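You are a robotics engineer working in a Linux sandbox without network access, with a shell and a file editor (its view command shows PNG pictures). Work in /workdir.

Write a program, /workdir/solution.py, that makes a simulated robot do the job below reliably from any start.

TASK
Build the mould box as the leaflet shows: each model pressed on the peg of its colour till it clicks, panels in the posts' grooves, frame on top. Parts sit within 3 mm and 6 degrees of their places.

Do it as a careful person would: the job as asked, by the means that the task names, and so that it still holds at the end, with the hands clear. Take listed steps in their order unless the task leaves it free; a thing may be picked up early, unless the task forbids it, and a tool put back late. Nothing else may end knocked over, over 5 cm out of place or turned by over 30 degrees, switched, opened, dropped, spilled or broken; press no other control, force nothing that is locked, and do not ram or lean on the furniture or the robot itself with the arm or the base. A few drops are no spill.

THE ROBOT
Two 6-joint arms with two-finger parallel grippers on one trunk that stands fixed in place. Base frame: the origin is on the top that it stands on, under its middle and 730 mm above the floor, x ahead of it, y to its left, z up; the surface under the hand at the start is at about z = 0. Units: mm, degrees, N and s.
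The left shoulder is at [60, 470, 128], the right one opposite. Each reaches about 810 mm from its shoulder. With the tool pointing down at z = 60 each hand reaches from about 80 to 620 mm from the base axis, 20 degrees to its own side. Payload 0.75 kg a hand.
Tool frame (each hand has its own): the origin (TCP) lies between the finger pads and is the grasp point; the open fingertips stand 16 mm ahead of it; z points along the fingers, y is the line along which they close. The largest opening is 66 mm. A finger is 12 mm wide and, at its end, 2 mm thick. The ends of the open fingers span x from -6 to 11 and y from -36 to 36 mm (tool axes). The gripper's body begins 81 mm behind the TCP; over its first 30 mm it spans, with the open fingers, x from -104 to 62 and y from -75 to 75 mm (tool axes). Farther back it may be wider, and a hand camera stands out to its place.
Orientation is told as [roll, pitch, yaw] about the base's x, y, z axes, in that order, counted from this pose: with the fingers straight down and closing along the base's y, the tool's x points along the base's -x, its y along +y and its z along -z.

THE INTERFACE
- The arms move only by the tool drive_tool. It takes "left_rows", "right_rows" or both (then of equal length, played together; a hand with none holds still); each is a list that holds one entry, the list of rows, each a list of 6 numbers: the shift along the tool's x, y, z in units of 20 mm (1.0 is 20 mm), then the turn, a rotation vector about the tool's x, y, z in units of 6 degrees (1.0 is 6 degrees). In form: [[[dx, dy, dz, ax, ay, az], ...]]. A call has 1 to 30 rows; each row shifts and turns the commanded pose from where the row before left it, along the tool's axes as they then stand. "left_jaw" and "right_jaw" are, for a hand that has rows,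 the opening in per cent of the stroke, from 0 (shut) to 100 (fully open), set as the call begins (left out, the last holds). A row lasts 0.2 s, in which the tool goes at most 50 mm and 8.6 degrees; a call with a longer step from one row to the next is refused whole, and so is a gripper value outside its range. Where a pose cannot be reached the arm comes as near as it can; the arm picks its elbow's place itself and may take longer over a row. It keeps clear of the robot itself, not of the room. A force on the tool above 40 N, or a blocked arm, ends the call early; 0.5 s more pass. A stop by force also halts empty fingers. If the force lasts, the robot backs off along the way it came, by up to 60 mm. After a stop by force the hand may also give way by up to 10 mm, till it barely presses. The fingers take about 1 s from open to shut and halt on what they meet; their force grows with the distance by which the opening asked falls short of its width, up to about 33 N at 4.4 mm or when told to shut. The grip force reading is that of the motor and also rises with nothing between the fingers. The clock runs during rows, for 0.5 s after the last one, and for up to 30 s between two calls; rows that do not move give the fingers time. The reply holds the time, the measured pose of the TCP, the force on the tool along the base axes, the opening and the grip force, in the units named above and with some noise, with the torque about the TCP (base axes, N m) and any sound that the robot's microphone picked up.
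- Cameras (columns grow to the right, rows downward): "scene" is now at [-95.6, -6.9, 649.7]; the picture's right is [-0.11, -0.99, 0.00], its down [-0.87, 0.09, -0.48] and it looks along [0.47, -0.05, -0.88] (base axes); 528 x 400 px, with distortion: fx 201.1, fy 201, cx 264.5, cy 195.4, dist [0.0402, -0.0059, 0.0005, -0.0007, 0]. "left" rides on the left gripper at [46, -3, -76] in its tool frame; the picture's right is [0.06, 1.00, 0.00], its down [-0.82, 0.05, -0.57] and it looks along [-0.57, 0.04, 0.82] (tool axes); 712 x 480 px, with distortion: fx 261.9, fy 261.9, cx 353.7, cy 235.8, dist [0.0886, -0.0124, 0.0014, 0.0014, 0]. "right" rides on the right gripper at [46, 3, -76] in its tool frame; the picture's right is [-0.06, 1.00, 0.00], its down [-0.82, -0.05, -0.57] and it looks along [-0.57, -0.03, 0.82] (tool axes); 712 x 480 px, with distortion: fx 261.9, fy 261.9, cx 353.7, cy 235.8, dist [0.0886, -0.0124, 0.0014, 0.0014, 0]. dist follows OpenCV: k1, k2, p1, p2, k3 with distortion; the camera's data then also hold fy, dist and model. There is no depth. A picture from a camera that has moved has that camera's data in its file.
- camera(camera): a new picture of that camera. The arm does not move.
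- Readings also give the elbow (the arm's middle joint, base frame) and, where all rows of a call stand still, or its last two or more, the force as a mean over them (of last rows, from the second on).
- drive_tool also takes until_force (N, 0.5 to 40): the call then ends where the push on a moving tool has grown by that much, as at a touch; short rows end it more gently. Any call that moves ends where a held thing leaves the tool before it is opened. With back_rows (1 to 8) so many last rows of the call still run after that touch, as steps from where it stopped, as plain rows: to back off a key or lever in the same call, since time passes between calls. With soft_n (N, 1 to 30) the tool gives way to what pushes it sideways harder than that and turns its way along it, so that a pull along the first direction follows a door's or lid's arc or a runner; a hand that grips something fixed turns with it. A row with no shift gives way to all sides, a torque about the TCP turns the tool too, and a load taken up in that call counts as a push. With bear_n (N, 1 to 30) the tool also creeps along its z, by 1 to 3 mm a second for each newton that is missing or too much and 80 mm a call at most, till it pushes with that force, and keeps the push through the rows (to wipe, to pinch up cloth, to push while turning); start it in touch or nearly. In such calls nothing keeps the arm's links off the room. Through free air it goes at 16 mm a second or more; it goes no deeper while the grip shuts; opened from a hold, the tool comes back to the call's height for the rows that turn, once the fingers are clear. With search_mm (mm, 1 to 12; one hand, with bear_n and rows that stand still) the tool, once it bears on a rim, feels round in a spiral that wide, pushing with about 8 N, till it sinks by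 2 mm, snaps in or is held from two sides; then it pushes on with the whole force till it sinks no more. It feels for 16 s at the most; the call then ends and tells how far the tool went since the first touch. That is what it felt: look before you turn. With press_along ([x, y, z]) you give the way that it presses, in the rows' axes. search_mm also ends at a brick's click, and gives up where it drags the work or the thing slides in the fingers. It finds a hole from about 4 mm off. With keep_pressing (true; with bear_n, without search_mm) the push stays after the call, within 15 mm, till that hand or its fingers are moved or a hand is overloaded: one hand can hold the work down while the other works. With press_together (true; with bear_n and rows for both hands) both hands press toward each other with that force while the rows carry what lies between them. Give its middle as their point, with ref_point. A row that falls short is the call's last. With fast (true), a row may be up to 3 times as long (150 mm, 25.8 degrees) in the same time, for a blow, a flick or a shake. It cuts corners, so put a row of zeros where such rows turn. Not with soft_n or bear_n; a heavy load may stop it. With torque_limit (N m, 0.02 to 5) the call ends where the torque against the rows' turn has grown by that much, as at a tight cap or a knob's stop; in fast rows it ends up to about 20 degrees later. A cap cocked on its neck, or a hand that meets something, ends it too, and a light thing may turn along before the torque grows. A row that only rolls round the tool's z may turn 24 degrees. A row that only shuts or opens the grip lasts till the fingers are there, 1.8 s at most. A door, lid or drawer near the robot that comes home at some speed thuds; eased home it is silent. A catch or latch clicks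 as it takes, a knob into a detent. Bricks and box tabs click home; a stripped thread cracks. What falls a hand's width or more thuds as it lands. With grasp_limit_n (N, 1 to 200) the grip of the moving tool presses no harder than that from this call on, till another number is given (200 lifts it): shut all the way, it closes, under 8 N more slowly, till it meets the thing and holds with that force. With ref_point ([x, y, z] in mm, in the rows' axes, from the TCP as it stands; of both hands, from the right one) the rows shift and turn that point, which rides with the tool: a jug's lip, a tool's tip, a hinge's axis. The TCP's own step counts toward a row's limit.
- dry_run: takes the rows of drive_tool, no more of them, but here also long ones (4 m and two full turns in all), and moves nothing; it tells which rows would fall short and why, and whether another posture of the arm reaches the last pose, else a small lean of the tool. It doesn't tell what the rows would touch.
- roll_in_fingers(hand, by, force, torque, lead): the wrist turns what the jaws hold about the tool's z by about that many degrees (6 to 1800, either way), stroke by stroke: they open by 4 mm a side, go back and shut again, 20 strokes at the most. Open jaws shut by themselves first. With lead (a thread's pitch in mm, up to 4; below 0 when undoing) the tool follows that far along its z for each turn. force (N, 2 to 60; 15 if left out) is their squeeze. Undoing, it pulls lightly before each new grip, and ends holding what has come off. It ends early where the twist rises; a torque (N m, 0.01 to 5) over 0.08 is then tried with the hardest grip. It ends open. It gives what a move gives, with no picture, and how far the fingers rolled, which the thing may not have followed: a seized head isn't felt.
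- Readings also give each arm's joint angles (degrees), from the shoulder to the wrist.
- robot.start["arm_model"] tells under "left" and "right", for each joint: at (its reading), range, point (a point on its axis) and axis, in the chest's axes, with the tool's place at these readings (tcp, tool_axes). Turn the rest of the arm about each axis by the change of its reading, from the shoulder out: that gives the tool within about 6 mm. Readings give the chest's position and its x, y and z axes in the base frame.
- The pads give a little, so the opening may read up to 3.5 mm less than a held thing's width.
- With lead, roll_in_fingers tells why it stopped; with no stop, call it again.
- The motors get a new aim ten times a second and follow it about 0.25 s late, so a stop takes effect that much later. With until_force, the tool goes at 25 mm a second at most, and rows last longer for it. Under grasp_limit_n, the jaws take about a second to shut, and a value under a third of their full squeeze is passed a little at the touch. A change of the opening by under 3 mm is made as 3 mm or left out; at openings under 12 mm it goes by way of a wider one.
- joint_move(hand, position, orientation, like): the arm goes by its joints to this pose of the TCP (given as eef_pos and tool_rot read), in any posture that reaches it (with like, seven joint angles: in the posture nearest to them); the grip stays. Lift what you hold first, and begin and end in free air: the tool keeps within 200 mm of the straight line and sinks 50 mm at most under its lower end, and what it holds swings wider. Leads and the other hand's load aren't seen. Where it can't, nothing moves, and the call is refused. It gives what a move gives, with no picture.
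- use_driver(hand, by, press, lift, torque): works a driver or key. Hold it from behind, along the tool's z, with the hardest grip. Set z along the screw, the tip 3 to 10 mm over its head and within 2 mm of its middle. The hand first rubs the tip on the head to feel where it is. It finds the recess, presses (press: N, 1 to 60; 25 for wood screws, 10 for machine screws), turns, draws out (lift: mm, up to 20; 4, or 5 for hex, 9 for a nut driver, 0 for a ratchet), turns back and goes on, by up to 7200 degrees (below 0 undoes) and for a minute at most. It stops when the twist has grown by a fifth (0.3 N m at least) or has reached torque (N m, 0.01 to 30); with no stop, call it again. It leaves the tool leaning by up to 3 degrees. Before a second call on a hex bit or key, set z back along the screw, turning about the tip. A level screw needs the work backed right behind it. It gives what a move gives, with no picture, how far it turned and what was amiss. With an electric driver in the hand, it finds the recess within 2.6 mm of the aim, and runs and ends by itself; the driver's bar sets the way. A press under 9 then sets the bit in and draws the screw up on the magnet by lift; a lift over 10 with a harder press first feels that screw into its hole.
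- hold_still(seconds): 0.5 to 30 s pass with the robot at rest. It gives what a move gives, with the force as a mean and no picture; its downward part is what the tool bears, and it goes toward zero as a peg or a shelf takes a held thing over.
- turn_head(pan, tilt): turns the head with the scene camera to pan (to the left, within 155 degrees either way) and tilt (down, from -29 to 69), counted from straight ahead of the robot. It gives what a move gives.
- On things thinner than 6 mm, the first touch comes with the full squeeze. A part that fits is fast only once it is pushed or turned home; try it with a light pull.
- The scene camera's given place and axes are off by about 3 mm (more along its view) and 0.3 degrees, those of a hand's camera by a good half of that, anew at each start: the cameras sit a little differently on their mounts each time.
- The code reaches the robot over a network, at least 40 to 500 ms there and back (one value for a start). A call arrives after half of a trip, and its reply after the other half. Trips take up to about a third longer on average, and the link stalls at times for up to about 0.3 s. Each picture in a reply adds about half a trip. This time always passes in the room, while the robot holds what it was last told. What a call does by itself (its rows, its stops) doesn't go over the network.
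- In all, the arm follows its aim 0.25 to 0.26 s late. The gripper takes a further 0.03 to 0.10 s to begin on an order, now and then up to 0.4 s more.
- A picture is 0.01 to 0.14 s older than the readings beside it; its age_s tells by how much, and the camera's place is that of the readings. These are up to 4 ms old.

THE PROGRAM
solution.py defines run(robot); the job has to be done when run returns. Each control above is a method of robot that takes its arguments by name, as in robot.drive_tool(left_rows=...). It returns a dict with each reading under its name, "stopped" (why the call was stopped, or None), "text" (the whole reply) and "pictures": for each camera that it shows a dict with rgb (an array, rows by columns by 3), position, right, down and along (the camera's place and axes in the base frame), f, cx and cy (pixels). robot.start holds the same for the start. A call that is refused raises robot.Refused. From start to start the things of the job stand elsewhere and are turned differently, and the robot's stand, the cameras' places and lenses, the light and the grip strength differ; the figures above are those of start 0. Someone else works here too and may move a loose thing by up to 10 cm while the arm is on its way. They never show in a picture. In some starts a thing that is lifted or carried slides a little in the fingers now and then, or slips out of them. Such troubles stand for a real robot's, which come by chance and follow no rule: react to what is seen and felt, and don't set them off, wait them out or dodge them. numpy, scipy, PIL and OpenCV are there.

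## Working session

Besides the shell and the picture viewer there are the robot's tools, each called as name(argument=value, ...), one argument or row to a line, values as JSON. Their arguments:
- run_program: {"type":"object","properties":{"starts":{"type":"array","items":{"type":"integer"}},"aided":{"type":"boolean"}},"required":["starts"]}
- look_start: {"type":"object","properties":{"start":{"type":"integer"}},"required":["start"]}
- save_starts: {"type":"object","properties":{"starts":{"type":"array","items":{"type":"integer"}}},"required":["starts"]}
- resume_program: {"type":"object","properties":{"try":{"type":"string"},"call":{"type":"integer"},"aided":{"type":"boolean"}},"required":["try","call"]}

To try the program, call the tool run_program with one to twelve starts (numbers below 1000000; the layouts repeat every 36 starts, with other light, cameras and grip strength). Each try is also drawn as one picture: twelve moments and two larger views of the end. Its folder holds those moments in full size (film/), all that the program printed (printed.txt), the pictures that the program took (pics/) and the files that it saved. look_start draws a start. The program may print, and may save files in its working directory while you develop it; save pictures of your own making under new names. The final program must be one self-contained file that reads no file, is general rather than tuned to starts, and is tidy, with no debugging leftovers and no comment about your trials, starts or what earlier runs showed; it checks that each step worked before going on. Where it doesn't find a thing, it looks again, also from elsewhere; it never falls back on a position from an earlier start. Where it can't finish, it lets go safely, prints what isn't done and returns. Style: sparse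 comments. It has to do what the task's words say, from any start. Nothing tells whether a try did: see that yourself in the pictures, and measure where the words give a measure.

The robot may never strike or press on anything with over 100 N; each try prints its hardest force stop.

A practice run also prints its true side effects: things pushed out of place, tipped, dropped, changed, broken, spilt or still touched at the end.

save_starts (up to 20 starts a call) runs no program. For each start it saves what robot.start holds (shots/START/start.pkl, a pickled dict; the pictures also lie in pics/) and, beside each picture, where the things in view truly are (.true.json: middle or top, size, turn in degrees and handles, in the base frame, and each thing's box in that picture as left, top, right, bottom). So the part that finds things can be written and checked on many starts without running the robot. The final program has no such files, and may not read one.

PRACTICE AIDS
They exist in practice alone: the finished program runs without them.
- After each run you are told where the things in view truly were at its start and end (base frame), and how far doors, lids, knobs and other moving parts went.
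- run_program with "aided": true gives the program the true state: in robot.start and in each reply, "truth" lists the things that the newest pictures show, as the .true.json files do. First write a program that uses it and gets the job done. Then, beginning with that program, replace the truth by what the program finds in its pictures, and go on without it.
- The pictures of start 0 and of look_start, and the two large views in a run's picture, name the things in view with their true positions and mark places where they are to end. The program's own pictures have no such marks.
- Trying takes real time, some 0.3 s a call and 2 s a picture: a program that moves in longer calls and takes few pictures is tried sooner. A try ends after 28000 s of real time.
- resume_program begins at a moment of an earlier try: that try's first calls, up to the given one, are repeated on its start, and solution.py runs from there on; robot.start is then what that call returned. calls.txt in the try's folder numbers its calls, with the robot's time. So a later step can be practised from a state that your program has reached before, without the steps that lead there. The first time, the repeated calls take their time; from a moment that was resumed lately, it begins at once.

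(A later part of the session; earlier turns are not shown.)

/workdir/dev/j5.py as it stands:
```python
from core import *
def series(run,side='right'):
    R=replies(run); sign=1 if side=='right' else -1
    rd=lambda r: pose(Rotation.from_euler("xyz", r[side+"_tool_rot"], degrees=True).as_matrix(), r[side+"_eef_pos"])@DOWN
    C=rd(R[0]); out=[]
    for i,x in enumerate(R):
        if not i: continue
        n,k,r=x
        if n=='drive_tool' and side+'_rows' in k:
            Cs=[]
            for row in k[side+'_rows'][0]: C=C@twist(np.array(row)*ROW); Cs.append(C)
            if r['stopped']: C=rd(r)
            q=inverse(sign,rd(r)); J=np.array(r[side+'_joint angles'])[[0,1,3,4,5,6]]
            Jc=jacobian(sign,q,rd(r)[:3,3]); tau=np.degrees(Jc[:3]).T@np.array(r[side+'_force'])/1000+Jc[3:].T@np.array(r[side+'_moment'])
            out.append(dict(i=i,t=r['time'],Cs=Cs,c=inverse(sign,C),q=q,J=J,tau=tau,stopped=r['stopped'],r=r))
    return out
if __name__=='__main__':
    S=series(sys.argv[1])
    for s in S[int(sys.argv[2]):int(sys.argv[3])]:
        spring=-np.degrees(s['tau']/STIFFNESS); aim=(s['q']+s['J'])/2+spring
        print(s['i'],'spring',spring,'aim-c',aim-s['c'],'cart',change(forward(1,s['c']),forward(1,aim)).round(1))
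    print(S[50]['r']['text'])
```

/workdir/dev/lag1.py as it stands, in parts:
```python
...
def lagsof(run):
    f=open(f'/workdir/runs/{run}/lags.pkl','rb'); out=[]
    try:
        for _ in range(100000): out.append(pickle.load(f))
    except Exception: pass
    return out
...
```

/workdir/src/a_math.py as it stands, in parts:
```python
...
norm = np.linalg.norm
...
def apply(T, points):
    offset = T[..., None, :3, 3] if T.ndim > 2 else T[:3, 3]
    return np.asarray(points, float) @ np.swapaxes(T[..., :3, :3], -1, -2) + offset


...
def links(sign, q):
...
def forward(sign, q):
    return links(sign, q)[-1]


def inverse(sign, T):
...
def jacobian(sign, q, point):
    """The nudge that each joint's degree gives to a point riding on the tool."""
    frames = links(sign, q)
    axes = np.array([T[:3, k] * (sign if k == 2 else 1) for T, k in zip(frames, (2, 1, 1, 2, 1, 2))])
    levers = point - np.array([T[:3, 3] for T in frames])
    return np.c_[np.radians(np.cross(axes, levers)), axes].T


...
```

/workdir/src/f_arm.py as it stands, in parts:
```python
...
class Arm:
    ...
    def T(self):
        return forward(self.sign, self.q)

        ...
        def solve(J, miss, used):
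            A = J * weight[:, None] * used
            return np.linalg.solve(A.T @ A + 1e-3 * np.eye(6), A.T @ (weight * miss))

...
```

```bash
cd /workdir/dev && cat > j6.py <<'E'
from j5 import *
S=series(sys.argv[1],sys.argv[4] if len(sys.argv)>4 else 'right'); sign=-1 if len(sys.argv)>4 else 1
for p,s in zip(S,S[1:]):
    if int(sys.argv[2])<=s['i']<=int(sys.argv[3]):
        if len(s['Cs'])>6: print(s['i'],'J',s['J'],'lag',s['c']-s['J']); continue
        print(s['i'],'last',inverse(sign,s['Cs'][-2])-p['J'],'centre',s['c']-p['J'],'moved',s['J']-p['J'],'lag',s['c']-s['J'])
E
python3 j6.py 013_start6 5 60
```

```text
7 J [ 71.9  -1.  127.8 -67.7  21.3  69.8] lag [-0.31 -0.89 -0.03 -0.12 -0.23  0.16]
8 last [-0.24  0.83 -0.09 -0.4  -0.1   0.76] centre [-0.24 -0.05 -0.09 -0.28 -0.1   0.61] moved [-0.1  1.   0.  -0.1  0.   0.5] lag [-0.14 -1.05 -0.09 -0.18 -0.1   0.11]
9 last [-0.24  0.52 -0.04 -1.2   0.25  1.36] centre [-0.24 -0.34 -0.04 -1.04  0.03  1.2 ] moved [ 0.   0.5  0.  -0.5  0.4  1. ] lag [-0.24 -0.84 -0.04 -0.54 -0.37  0.2 ]
10 last [-0.25  0.1  -0.01 -1.17 -0.55  1.06] centre [-0.25 -0.78 -0.01 -0.98 -0.44  0.9 ] moved [-0.1  0.   0.1 -1.5 -0.2  1.5] lag [-0.15 -0.78 -0.11  0.52 -0.24 -0.6 ]
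11 last [-0.26 -1.88 -0.07  1.34 -0.42 -1.42] centre [-0.26 -0.98 -0.07  1.19 -0.3  -1.29] moved [-0.1  0.   0.   1.6 -0.1 -1.5] lag [-0.16 -0.98 -0.07 -0.41 -0.2   0.21]
12 last [-0.23 -2.57 -0.    0.26 -0.22 -0.53] centre [-0.23 -1.62 -0.    0.15 -0.22 -0.45] moved [-0.1 -0.5  0.1 -0.1  0.   0.1] lag [-0.13 -1.12 -0.1   0.25 -0.22 -0.55]
13 last [ 0.26 -2.16 -0.1   0.43 -0.21  1.05] centre [ 0.16 -1.19 -0.1   0.24 -0.21  0.82] moved [ 0.  -0.3  0.   0.7 -0.1  0.4] lag [ 0.16 -0.89 -0.1  -0.46 -0.11  0.42]
14 last [ 0.82  0.6  -1.01 -1.04  1.45 -0.08] centre [ 0.69 -0.36 -0.65 -0.91  1.34 -0.08] moved [ 0.5  0.5 -0.3 -0.1  1.2 -0.9] lag [ 0.19 -0.86 -0.35 -0.81  0.14  0.82]
15 J [  37.8   16.8   82.8   29.5   60.8 -120.5] lag [-0.26  0.03 -1.03  0.51  0.45 -0.35]
16 J [  37.    20.3   90.1   34.8   52.4 -130.6] lag [ 0.07 -0.89 -0.71  0.12  0.1   0.14]
17 last [ 0.04  0.73 -0.43 -0.11 -0.14 -0.6 ] centre [ 0.04 -0.26 -0.43 -0.11 -0.14 -0.34] moved [ 0.   0.6  0.  -0.5 -0.3 -0.3] lag [ 0.04 -0.86 -0.43  0.39  0.16 -0.04]
18 last [ 0.04  0.55 -0.44 -0.39 -0.51 -0.46] centre [ 0.04 -0.46 -0.44 -0.18 -0.39 -0.2 ] moved [ 0.1  0.6  0.  -0.7 -0.5 -0.2] lag [-0.06 -1.06 -0.44  0.52  0.11  0.  ]
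19 last [-0.01  0.08 -0.42  0.63 -0.21 -0.57] centre [-0.01 -0.91 -0.42  0.53 -0.13 -0.31] moved [ 0.   0.2  0.   0.4  0.  -0.5] lag [-0.01 -1.11 -0.42  0.13 -0.13  0.19]
20 last [-0.   -1.04 -0.45 -0.05  0.34  0.02] centre [-0.   -1.04 -0.45  0.05  0.25  0.02] moved [ 0.   0.  -0.1 -0.7  0.3  0.5] lag [-0.   -1.04 -0.35  0.75 -0.05 -0.48]
21 last [ 0.02 -2.59 -0.39  0.29  0.1   0.51] centre [ 0.02 -1.62 -0.39  0.29  0.02  0.28] moved [ 0.  -0.4  0.2 -0.2 -0.1  0.3] lag [ 0.02 -1.22 -0.59  0.49  0.12 -0.02]
22 last [-0.5   0.05 -0.46  0.87 -0.01 -2.91] centre [-0.39 -0.97 -0.46  0.84 -0.01 -2.69] moved [-0.3  0.   0.   0.7  0.  -2.8] lag [-0.09 -0.97 -0.46  0.14 -0.01  0.11]
23 last [ 0.01 -1.06  0.49  0.68 -1.56  2.03] centre [ 0.01 -1.06  0.07  0.65 -1.43  1.81] moved [ 0.   0.   0.5  0.4 -1.5  1.9] lag [ 0.01 -1.06 -0.43  0.25  0.07 -0.09]
24 J [ 46.4  27.9  74.3  35.5 111.3  19.5] lag [ 0.18 -0.07  0.1   0.02 -0.2  -0.18]
25 last [ 0.18  3.62  6.25 -1.71 -8.33 -6.01] centre [ 0.05  2.55  5.84 -1.67 -8.21 -5.79] moved [ 0.   3.7  5.9 -1.7 -7.9 -5.6] lag [ 0.05 -1.15 -0.06  0.03 -0.31 -0.19]
26 last [ 0.01  0.8  -0.26  0.17 -0.32 -0.73] centre [ 0.01 -0.2  -0.26  0.17 -0.18 -0.5 ] moved [ 0.   0.9  0.   0.  -0.3 -0.5] lag [ 0.01 -1.1  -0.26  0.17  0.12  0.  ]
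27 last [ 0.02  0.37 -0.24 -0.18 -0.41 -0.54] centre [ 0.02 -0.62 -0.24 -0.11 -0.31 -0.32] moved [ 0.   0.3  0.  -0.4 -0.3 -0.4] lag [ 0.02 -0.92 -0.24  0.29 -0.01  0.08]
28 last [ 0.01 -0.99 -0.25  0.45 -0.28  0.  ] centre [ 0.01 -0.99 -0.25  0.39 -0.17  0.  ] moved [ 0.   0.   0.   0.2 -0.4  0. ] lag [ 0.01 -0.99 -0.25  0.19  0.23  0.  ]
29 last [-0.01 -2.08  0.5   0.37  0.08 -0.29] centre [-0.01 -1.07  0.04  0.31  0.08 -0.07] moved [ 0.   0.   0.4  0.1  0.  -0.1] lag [-0.01 -1.07 -0.36  0.21  0.08  0.03]
30 last [ 0.02 -2.78 -0.31  0.21  0.31  0.62] centre [ 0.02 -1.75 -0.31  0.21  0.22  0.4 ] moved [ 0.  -0.2  0.   0.   0.1  0.5] lag [ 0.02 -1.55 -0.31  0.21  0.12 -0.1 ]
31 last [-0.51 -1.21 -0.28  0.65 -0.96 -2.13] centre [-0.36 -1.21 -0.28  0.59 -0.85 -1.95] moved [-0.3  0.   0.1  0.3 -1.  -2. ] lag [-0.06 -1.21 -0.38  0.29  0.15  0.05]
32 last [ 0.62  0.01 -0.31 -0.93  0.1   1.35] centre [ 0.45 -1.11 -0.31 -0.87  0.1   1.17] moved [ 0.5  0.   0.  -1.   0.1  1.1] lag [-0.05 -1.11 -0.31  0.13  0.    0.07]
33 J [  68.7   29.7   57.8   18.6   85.4 -109. ] lag [ 0.24 -0.39 -0.55  0.08 -0.55 -0.56]
34 J [  69.2   30.    65.6   18.7   76.8 -114.1] lag [-0.09 -1.45  0.32  0.27 -0.63 -0.11]
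35 last [-0.08  0.35 -0.1   0.23  0.09 -0.45] centre [-0.08 -0.82 -0.1   0.23  0.09 -0.25] moved [-0.1  0.8 -0.1 -0.1  0.4 -0.3] lag [ 0.02 -1.62  0.    0.33 -0.31  0.05]
36 last [ 0.04 -1.52  1.08  0.04 -1.02 -0.39] centre [ 0.04 -1.52  0.59  0.12 -0.89 -0.2 ] moved [ 0.   0.   0.7  0.  -0.8 -0.3] lag [ 0.04 -1.52 -0.11  0.12 -0.09  0.1 ]
37 last [ 0.02 -1.54 -0.11  0.45 -0.39  0.02] centre [ 0.02 -1.54 -0.11  0.34 -0.24  0.02] moved [ 0.   0.   0.   0.   0.1 -0.1] lag [ 0.02 -1.54 -0.11  0.34 -0.34  0.12]
38 last [ 0.01 -1.55 -0.14  0.59  0.28  0.04] centre [ 0.01 -1.55 -0.14  0.46  0.1   0.04] moved [0.  0.  0.  0.2 0.6 0. ] lag [ 0.01 -1.55 -0.14  0.26 -0.5   0.04]
39 last [ 0.01 -3.22 -0.16  0.26 -0.31  0.37] centre [ 0.01 -2.07 -0.16  0.26 -0.31  0.2 ] moved [ 0.  -0.2  0.  -0.1 -0.3  0.4] lag [ 0.01 -1.87 -0.16  0.36 -0.01 -0.2 ]
40 last [ 0.01 -1.7  -0.17  0.5  -1.21 -0.38] centre [ 0.01 -1.7  -0.17  0.37 -1.12 -0.27] moved [ 0.   0.   0.   0.  -1.1 -0.3] lag [ 0.01 -1.7  -0.17  0.37 -0.02  0.03]
41 last [ 0.02  0.11 -1.56  0.86 -0.22  2.56] centre [ 0.02 -1.2  -1.07  0.72 -0.22  2.46] moved [ 0.   0.  -0.3  0.5 -0.3  2.5] lag [ 0.02 -1.2  -0.77  0.22  0.08 -0.04]
42 J [ 64.6  17.4  91.9 -17.7  39.   15.5] lag [-0.   -1.4  -0.88  0.15 -0.16 -0.29]
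43 last [-0.01  0.68 -0.57  0.22 -0.24  0.09] centre [-0.01 -0.77 -0.57  0.22 -0.24  0.01] moved [0.  0.6 0.  0.2 0.  0. ] lag [-0.01 -1.37 -0.57  0.02 -0.24  0.01]
44 last [-0.01  0.53 -0.59 -0.32 -0.42  0.42] centre [-0.01 -0.93 -0.59 -0.17 -0.35  0.33] moved [ 0.1  0.7  0.  -0.4 -0.2  0.8] lag [-0.11 -1.63 -0.59  0.23 -0.15 -0.47]
45 last [ 0.   -1.53 -0.62  0.46 -0.56 -0.3 ] centre [ 0.   -1.53 -0.62  0.31 -0.5  -0.24] moved [ 0.   0.   0.   0.4 -0.4 -0.4] lag [ 0.   -1.53 -0.62 -0.09 -0.1   0.16]
46 last [ 0.   -3.07 -0.62  0.64  0.16 -0.44] centre [ 0.   -1.65 -0.62  0.55  0.1  -0.4 ] moved [ 0.  -0.5 -0.1  0.7  0.2 -0.3] lag [ 0.   -1.15 -0.52 -0.15 -0.1  -0.1 ]
47 last [ 0.01 -3.11 -0.61  0.06 -0.14 -0.21] centre [ 0.01 -1.84 -0.61  0.06 -0.14 -0.16] moved [ 0.  -0.7  0.2 -0.4 -0.3  0.3] lag [ 0.01 -1.14 -0.81  0.46  0.16 -0.46]
48 last [-0.01  0.3  -0.6  -0.96 -0.57  2.88] centre [-0.01 -0.93 -0.6  -0.91 -0.49  2.78] moved [ 0.   0.   0.1 -0.7 -0.4  2.6] lag [-0.01 -0.93 -0.7  -0.21 -0.09  0.18]
49 last [-0.01  0.89 -1.56  0.66 -0.14  1.09] centre [-0.01 -0.43 -0.92  0.59 -0.14  0.98] moved [ 0.   0.6 -0.3  0.8 -0.2  0.7] lag [-0.01 -1.03 -0.62 -0.21  0.06  0.28]
50 J [ 33.8   9.9 100.1  18.8  60.4 -64.2] lag [-0.06 -1.23 -0.41  0.33 -0.36 -0.27]
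51 last [-0.06  0.9  -0.54  0.13 -0.16 -0.53] centre [-0.06 -0.36 -0.54  0.13 -0.16 -0.37] moved [ 0.   0.9  0.  -0.3 -0.1  0. ] lag [-0.06 -1.26 -0.54  0.43 -0.06 -0.37]
52 last [-0.01  0.57 -0.55 -0.07 -0.46 -0.52] centre [-0.01 -0.68 -0.55  0.03 -0.38 -0.33] moved [ 0.   0.6 -0.1 -0.3 -0.3 -0.4] lag [-0.01 -1.28 -0.45  0.33 -0.08  0.07]
53 last [ 0.01 -1.22 -0.5   0.56 -0.31 -0.46] centre [ 0.01 -1.22 -0.5   0.51 -0.23 -0.3 ] moved [0.  0.  0.  0.2 0.  0. ] lag [ 0.01 -1.22 -0.5   0.31 -0.23 -0.3 ]
54 last [ 0.03 -1.25 -0.54  0.24  0.26 -0.18] centre [ 0.03 -1.25 -0.54  0.24  0.17 -0.18] moved [ 0.  -0.1  0.   0.1  0.2 -0.2] lag [ 0.03 -1.15 -0.54  0.14 -0.03  0.02]
55 last [ 0.01 -3.07 -0.56  0.22 -0.14  0.16] centre [ 0.01 -1.83 -0.56  0.22 -0.14 -0.01] moved [ 0.  -0.6 -0.1 -0.1  0.1  0. ] lag [ 0.01 -1.23 -0.46  0.32 -0.24 -0.01]
56 last [-0.   -1.23 -0.55  1.21 -0.6  -2.43] centre [-0.   -1.23 -0.55  1.15 -0.46 -2.21] moved [ 0.   0.  -0.1  0.9 -0.4 -2.5] lag [-0.   -1.23 -0.45  0.25 -0.06  0.29]
57 last [-0.   -1.23 -1.55  0.63  0.41 -1.34] centre [-0.   -1.23 -0.84  0.57  0.28 -1.13] moved [ 0.   0.  -1.1  0.2  0.6 -1.1] lag [-0.   -1.23  0.26  0.37 -0.32 -0.03]
58 J [44.7 12.9 94.4 47.4 45.8 78.7] lag [ 0.3  -0.05  0.01  0.26 -0.29  0.35]
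59 J [ 45.   19.8 102.7  61.6  36.7  60.1] lag [-0.17 -1.1  -0.6   0.3  -0.09 -0.19]
60 last [-0.12  0.81 -0.43  0.55 -0.31 -0.88] centre [-0.12 -0.49 -0.43  0.47 -0.24 -0.66] moved [-0.1  1.   0.   0.2 -0.2 -0.6] lag [-0.02 -1.49 -0.43  0.27 -0.04 -0.06]
```

```bash
cd /workdir/dev && cat > ikfit.py <<'E'
from j5 import *
def segments(run,side):
    sign=1 if side=='right' else -1; S=series(run,side); segs=[]; cur=[]
    for s in S:
        cs=inverse(sign,np.array(s['Cs']))
        if len(cs)>8 or (cur and abs(cs[-1]-cur[0][0][-1]).max()>9):
            if len(cur)>4: segs.append(cur)
            cur=[]
        cur.append((cs,(s['J']*2+s['q'])/3 if 0 else s['J']))
    if len(cur)>4: segs.append(cur)
    out=[]
    for g in segs:
        q=g[len(g)//2][0][-1]; J=jacobian(sign,q,forward(sign,q)[:3,3]); J[:3]*=57.3/1000
        out.append((J,q,g,sign))
    return out
def simulate(seg,w,lam,tp,tr,sub,gain=1.,first=False,P=np.array([.12,1.05,.38,.1,.1,.1])):
    J,q0,g,sign=seg; W=np.repeat([1,w],3); A=J*W[:,None]; G=gain*np.linalg.solve(A.T@A+lam*np.eye(6),A.T@A)
    a=g[0][0][0].copy(); prev=a.copy(); q=a.copy(); pred=[]
    al=1-np.exp(-.2/sub/np.array([.134,.075,.081,.087,.17,.115]))
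    for cs,_ in g:
        for c in cs:
            for t in range(1,sub+1):
                ct=prev+(c-prev)*t/sub
                if abs(c-prev).max()>1e-5:
                  for it in range(30):
                    e=J@(ct-a)
                    if (it or not first) and e[:3]@e[:3]<(tp*.0573)**2 and e[3:]@e[3:]<tr*tr: break
                    a=a+G@(ct-a)
                q=q+al*(np.clip(q,a-P,a+P)-q)
            prev=c
        q=q+.85*(np.clip(q,a-P,a+P)-q); pred.append(q)
    r=np.array([j for _,j in g])[1:]-np.array(pred)[1:]
    return r-r.mean(0)
def score(segs,*a,**k):
    r=np.vstack([simulate(s,*a,**k) for s in segs]); return np.sqrt((r**2).mean(0))
if __name__=='__main__':
    segs=[s for run in('013_start1','013_start6','013_start13') for side in('right','left') for s in segments(run,side)]
    print(len(segs)); print('exact',score(segs,1,1e-9,.01,.01,1))
    res=[]
    for w in(.1,.2,.3,.5,1):
      for lam in(1e-4,1e-3,2.5e-3,1e-2,3e-2):
        for tp,tr in((1,.57),(.5,.57),(1,.3),(2,1.15)):
          for sub in(1,2):
            s=score(segs[::2],w,lam,tp,tr,sub); res.append((norm(s[[0,3,4,5]]),w,lam,tp,tr,sub,s))
    for r in sorted(res,key=lambda r:r[0])[:14]: print(*r)
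E
time timeout 500 python3 ikfit.py
```

```text
54
exact [0.09 0.21 0.17 0.15 0.15 0.19]
0.33096387911641856 0.1 0.0001 2 1.15 1 [0.09 0.23 0.18 0.17 0.15 0.22]
0.33198285459546284 1 0.001 2 1.15 1 [0.09 0.23 0.18 0.17 0.15 0.22]
0.33199429928089796 0.2 0.0001 2 1.15 1 [0.09 0.23 0.17 0.17 0.15 0.22]
0.33205813691046576 0.3 0.0001 2 1.15 1 [0.09 0.23 0.17 0.17 0.15 0.22]
0.3320704275763551 1 0.0001 2 1.15 1 [0.09 0.23 0.17 0.17 0.15 0.22]
0.3320706080952569 0.5 0.0001 2 1.15 1 [0.09 0.23 0.17 0.17 0.15 0.22]
0.3320738789693727 0.5 0.001 2 1.15 1 [0.09 0.23 0.18 0.17 0.15 0.22]
0.3322744223119243 1 0.01 0.5 0.57 1 [0.09 0.23 0.2  0.17 0.16 0.22]
0.3323466730662746 1 0.03 0.5 0.57 1 [0.09 0.22 0.21 0.17 0.16 0.22]
0.33256621818129883 0.1 0.0001 1 0.3 1 [0.09 0.23 0.18 0.17 0.15 0.22]
0.33258797974269805 0.1 0.0001 2 1.15 2 [0.09 0.23 0.18 0.17 0.15 0.22]
0.33263961476343695 0.1 0.0001 0.5 0.57 1 [0.09 0.23 0.18 0.17 0.15 0.22]
0.33279418921869175 0.1 0.0001 1 0.57 1 [0.09 0.23 0.18 0.17 0.15 0.22]
0.33290074160000793 0.3 0.001 1 0.3 2 [0.09 0.23 0.18 0.17 0.15 0.22]
real	0m24.085s
user	0m23.882s
sys	0m0.229s
```

```bash
cd /workdir/dev && cat > lag2.py <<'E'
from lag1 import *
D=[];G=[]
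for g,run in enumerate(sys.argv[1:]):
    for l in lagsof(run):
        if abs(l[5]).max()<8 and l[7]: D.append(l); G.append(2*g+(l[0]>0))
G=np.array(G)
q=np.array([l[2] for l in D]); lag=np.array([l[3] for l in D]); way=np.array([l[4] for l in D]); st=np.array([l[5] for l in D]); short=np.array([l[8] for l in D])
fr=[links(1,x*[0,1,1,1,1,0]) for x in q]
reach=np.array([np.diff([F[i][0,3] for i in(1,2,4,5)])/1000 for F in fr])
gz=np.array([jacobian(1,x,forward(1,x)[:3,3])[2]*57.3/1000 for x in q])
# sideways weight of the hand (camera housing)
gx=np.array([(jacobian(1,x,apply(forward(1,x),(100,0,0)))[2]-jacobian(1,x,forward(1,x)[:3,3])[2])*57.3/1000 for x in q])
for j in range(6):
    k=(way[:,j]!=0)&(abs(st[:,j]-short[:,j])>.12)
    X=reach if j==1 else reach[:,1:] if j==2 else np.c_[gz[:,j],gx[:,j]] if j in(3,4) else gx[:,j:j+1] if j==5 else np.zeros((len(q),0))
    load=abs(gz[:,j])
    for name,A in(('plain',np.c_[way[:,j],st[:,j],X]),('const',np.c_[way[:,j],st[:,j],X,np.ones(len(q))]),('load',np.c_[way[:,j],st[:,j],X,way[:,j]*load])):
        x=least_squares(lambda x:A[k]@x-lag[k,j],np.zeros(A.shape[1]),loss='soft_l1',f_scale=.15).x; r=lag[:,j]-A@x
        print(j,k.sum(),name,x,'res',r[k].std().round(3),'by arm',np.array([r[k&(G==g)].mean() for g in np.unique(G)]),np.array([(r*way[:,j])[k&(G==g)].mean() for g in np.unique(G)]))
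E
python3 lag2.py 013_start1 013_start6 013_start13
```

```text
0 74 plain [0.09 0.04] res 0.122 by arm [-0.07 -0.14 -0.02 -0.04 -0.05  0.02] [-0.02  0.07 -0.05  0.07 -0.04  0.02]
0 74 const [ 0.08  0.07 -0.06] res 0.122 by arm [-0.02 -0.08  0.04  0.02  0.    0.08] [-0.01  0.06 -0.07  0.07 -0.04  0.01]
0 74 load [0.09 0.04 0.  ] res 0.122 by arm [-0.07 -0.14 -0.02 -0.04 -0.05  0.02] [-0.02  0.07 -0.05  0.07 -0.04  0.02]
1 206 plain [ 1.08 -0.01 -3.01 -2.64 -0.68] res 0.233 by arm [-0.06  0.    0.02 -0.03 -0.01  0.13] [-0.05  0.07 -0.04  0.08 -0.07 -0.01]
1 206 const [ 1.08 -0.01 -3.19 -0.89 -0.76 -0.45] res 0.233 by arm [-0.07 -0.01  0.01 -0.01 -0.01  0.13] [-0.05  0.07 -0.03  0.09 -0.08 -0.01]
1 206 load [ 0.74  0.01 -3.03 -2.62 -0.94  0.82] res 0.207 by arm [-0.05  0.01  0.   -0.03 -0.03  0.14] [-0.08  0.06  0.01  0.05 -0.04  0.01]
2 103 plain [ 0.39 -0.03 -1.63 -0.17] res 0.302 by arm [ 0.08 -0.06  0.04  0.01  0.02 -0.19] [ 0.06 -0.19 -0.03  0.15  0.07 -0.19]
2 103 const [ 0.39 -0.03 -4.18  0.16  0.7 ] res 0.297 by arm [ 0.09 -0.02  0.04 -0.01 -0.01 -0.19] [ 0.05 -0.18 -0.04  0.17  0.05 -0.19]
2 103 load [ 0.47 -0.01 -1.63 -0.09 -0.39] res 0.3 by arm [ 0.08 -0.06  0.05 -0.01  0.02 -0.18] [ 0.07 -0.18 -0.04  0.17  0.06 -0.19]
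3 195 plain [ 0.11  0.02  2.02 -0.71] res 0.213 by arm [ 0.07  0.01 -0.03  0.    0.15  0.12] [ 0.03 -0.03  0.03 -0.05 -0.04  0.08]
3 195 const [ 0.11  0.02  1.88 -0.75  0.04] res 0.212 by arm [ 0.03 -0.03 -0.07 -0.03  0.11  0.08] [ 0.04 -0.03  0.04 -0.05 -0.03  0.07]
3 195 load [ 0.09  0.02  2.04 -0.7   0.32] res 0.212 by arm [ 0.07  0.01 -0.03  0.    0.15  0.12] [ 0.02 -0.02  0.03 -0.05 -0.03  0.08]
4 231 plain [ 0.08  0.04  1.23 -0.43] res 0.174 by arm [ 0.1   0.08  0.01  0.03  0.07 -0.02] [-0.02 -0.05  0.04 -0.03 -0.01  0.04]
4 231 const [ 0.08  0.04  0.99 -0.55  0.06] res 0.173 by arm [ 0.04  0.03 -0.03 -0.02  0.02 -0.07] [-0.03 -0.05  0.05 -0.02 -0.    0.05]
4 231 load [ 0.04  0.04  1.3  -0.39  0.66] res 0.171 by arm [ 0.1   0.08  0.01  0.03  0.07 -0.02] [-0.01 -0.03  0.04 -0.02 -0.02  0.04]
5 224 plain [ 0.07  0.06 -1.58] res 0.234 by arm [ 0.07  0.02  0.08 -0.01 -0.1  -0.05] [-0.04 -0.02 -0.02  0.03  0.03  0.02]
5 224 const [ 0.08  0.06 -1.6   0.01] res 0.234 by arm [ 0.06  0.01  0.07 -0.01 -0.11 -0.06] [-0.04 -0.02 -0.02  0.03  0.03  0.02]
5 224 load [ 0.07  0.06 -1.58  0.  ] res 0.234 by arm [ 0.07  0.02  0.08 -0.01 -0.1  -0.05] [-0.04 -0.02 -0.02  0.03  0.03  0.02]
```

```bash
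cd /workdir && wc -l src/*.py dev/*.py && ls runs
```

```text
   130 src/a_math.py
   137 src/b_shape.py
   155 src/c_parts.py
   219 src/d_view.py
   170 src/e_plan.py
   183 src/f_arm.py
   209 src/g_job.py
   290 src/h_work.py
     9 dev/build.py
    30 dev/bundle.py
    32 dev/calfit.py
    27 dev/calset.py
    13 dev/cam1.py
    38 dev/core.py
    22 dev/exp1.py
    13 dev/exp2.py
    10 dev/fake.py
    14 dev/fits.py
    20 dev/fric.py
    21 dev/fric2.py
    23 dev/fric3.py
    21 dev/gbase.py
    20 dev/ggrip.py
    24 dev/gmodel.py
    15 dev/gpost.py
    28 dev/grest.py
    45 dev/ikfit.py
    18 dev/j1.py
    17 dev/j2.py
    27 dev/j3.py
     6 dev/j4.py
    22 dev/j5.py
     6 dev/j6.py
    22 dev/lag1.py
    19 dev/lag2.py
    65 dev/lib0.py
    77 dev/lib1.py
     8 dev/m1.py
   126 dev/mock.py
     9 dev/noise.py
    13 dev/plans.py
    41 dev/plantest.py
    14 dev/ramp.py
    30 dev/scn.py
    12 dev/show.py
     8 dev/t.py
     8 dev/tab.py
   109 dev/tail.py
    14 dev/top.py
    75 dev/v0.py
     5 dev/watch.py
  2669 total
002_start1
004_start0
005_start0
006_start0
006_start16
006_start3
007_start0
007_start16
007_start3
008_start0
008_start16
008_start3
009_start0
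010_start0
010_start16
010_start3
011_start1
011_start13
011_start6
012_start1
013_start1
013_start13
013_start6
```

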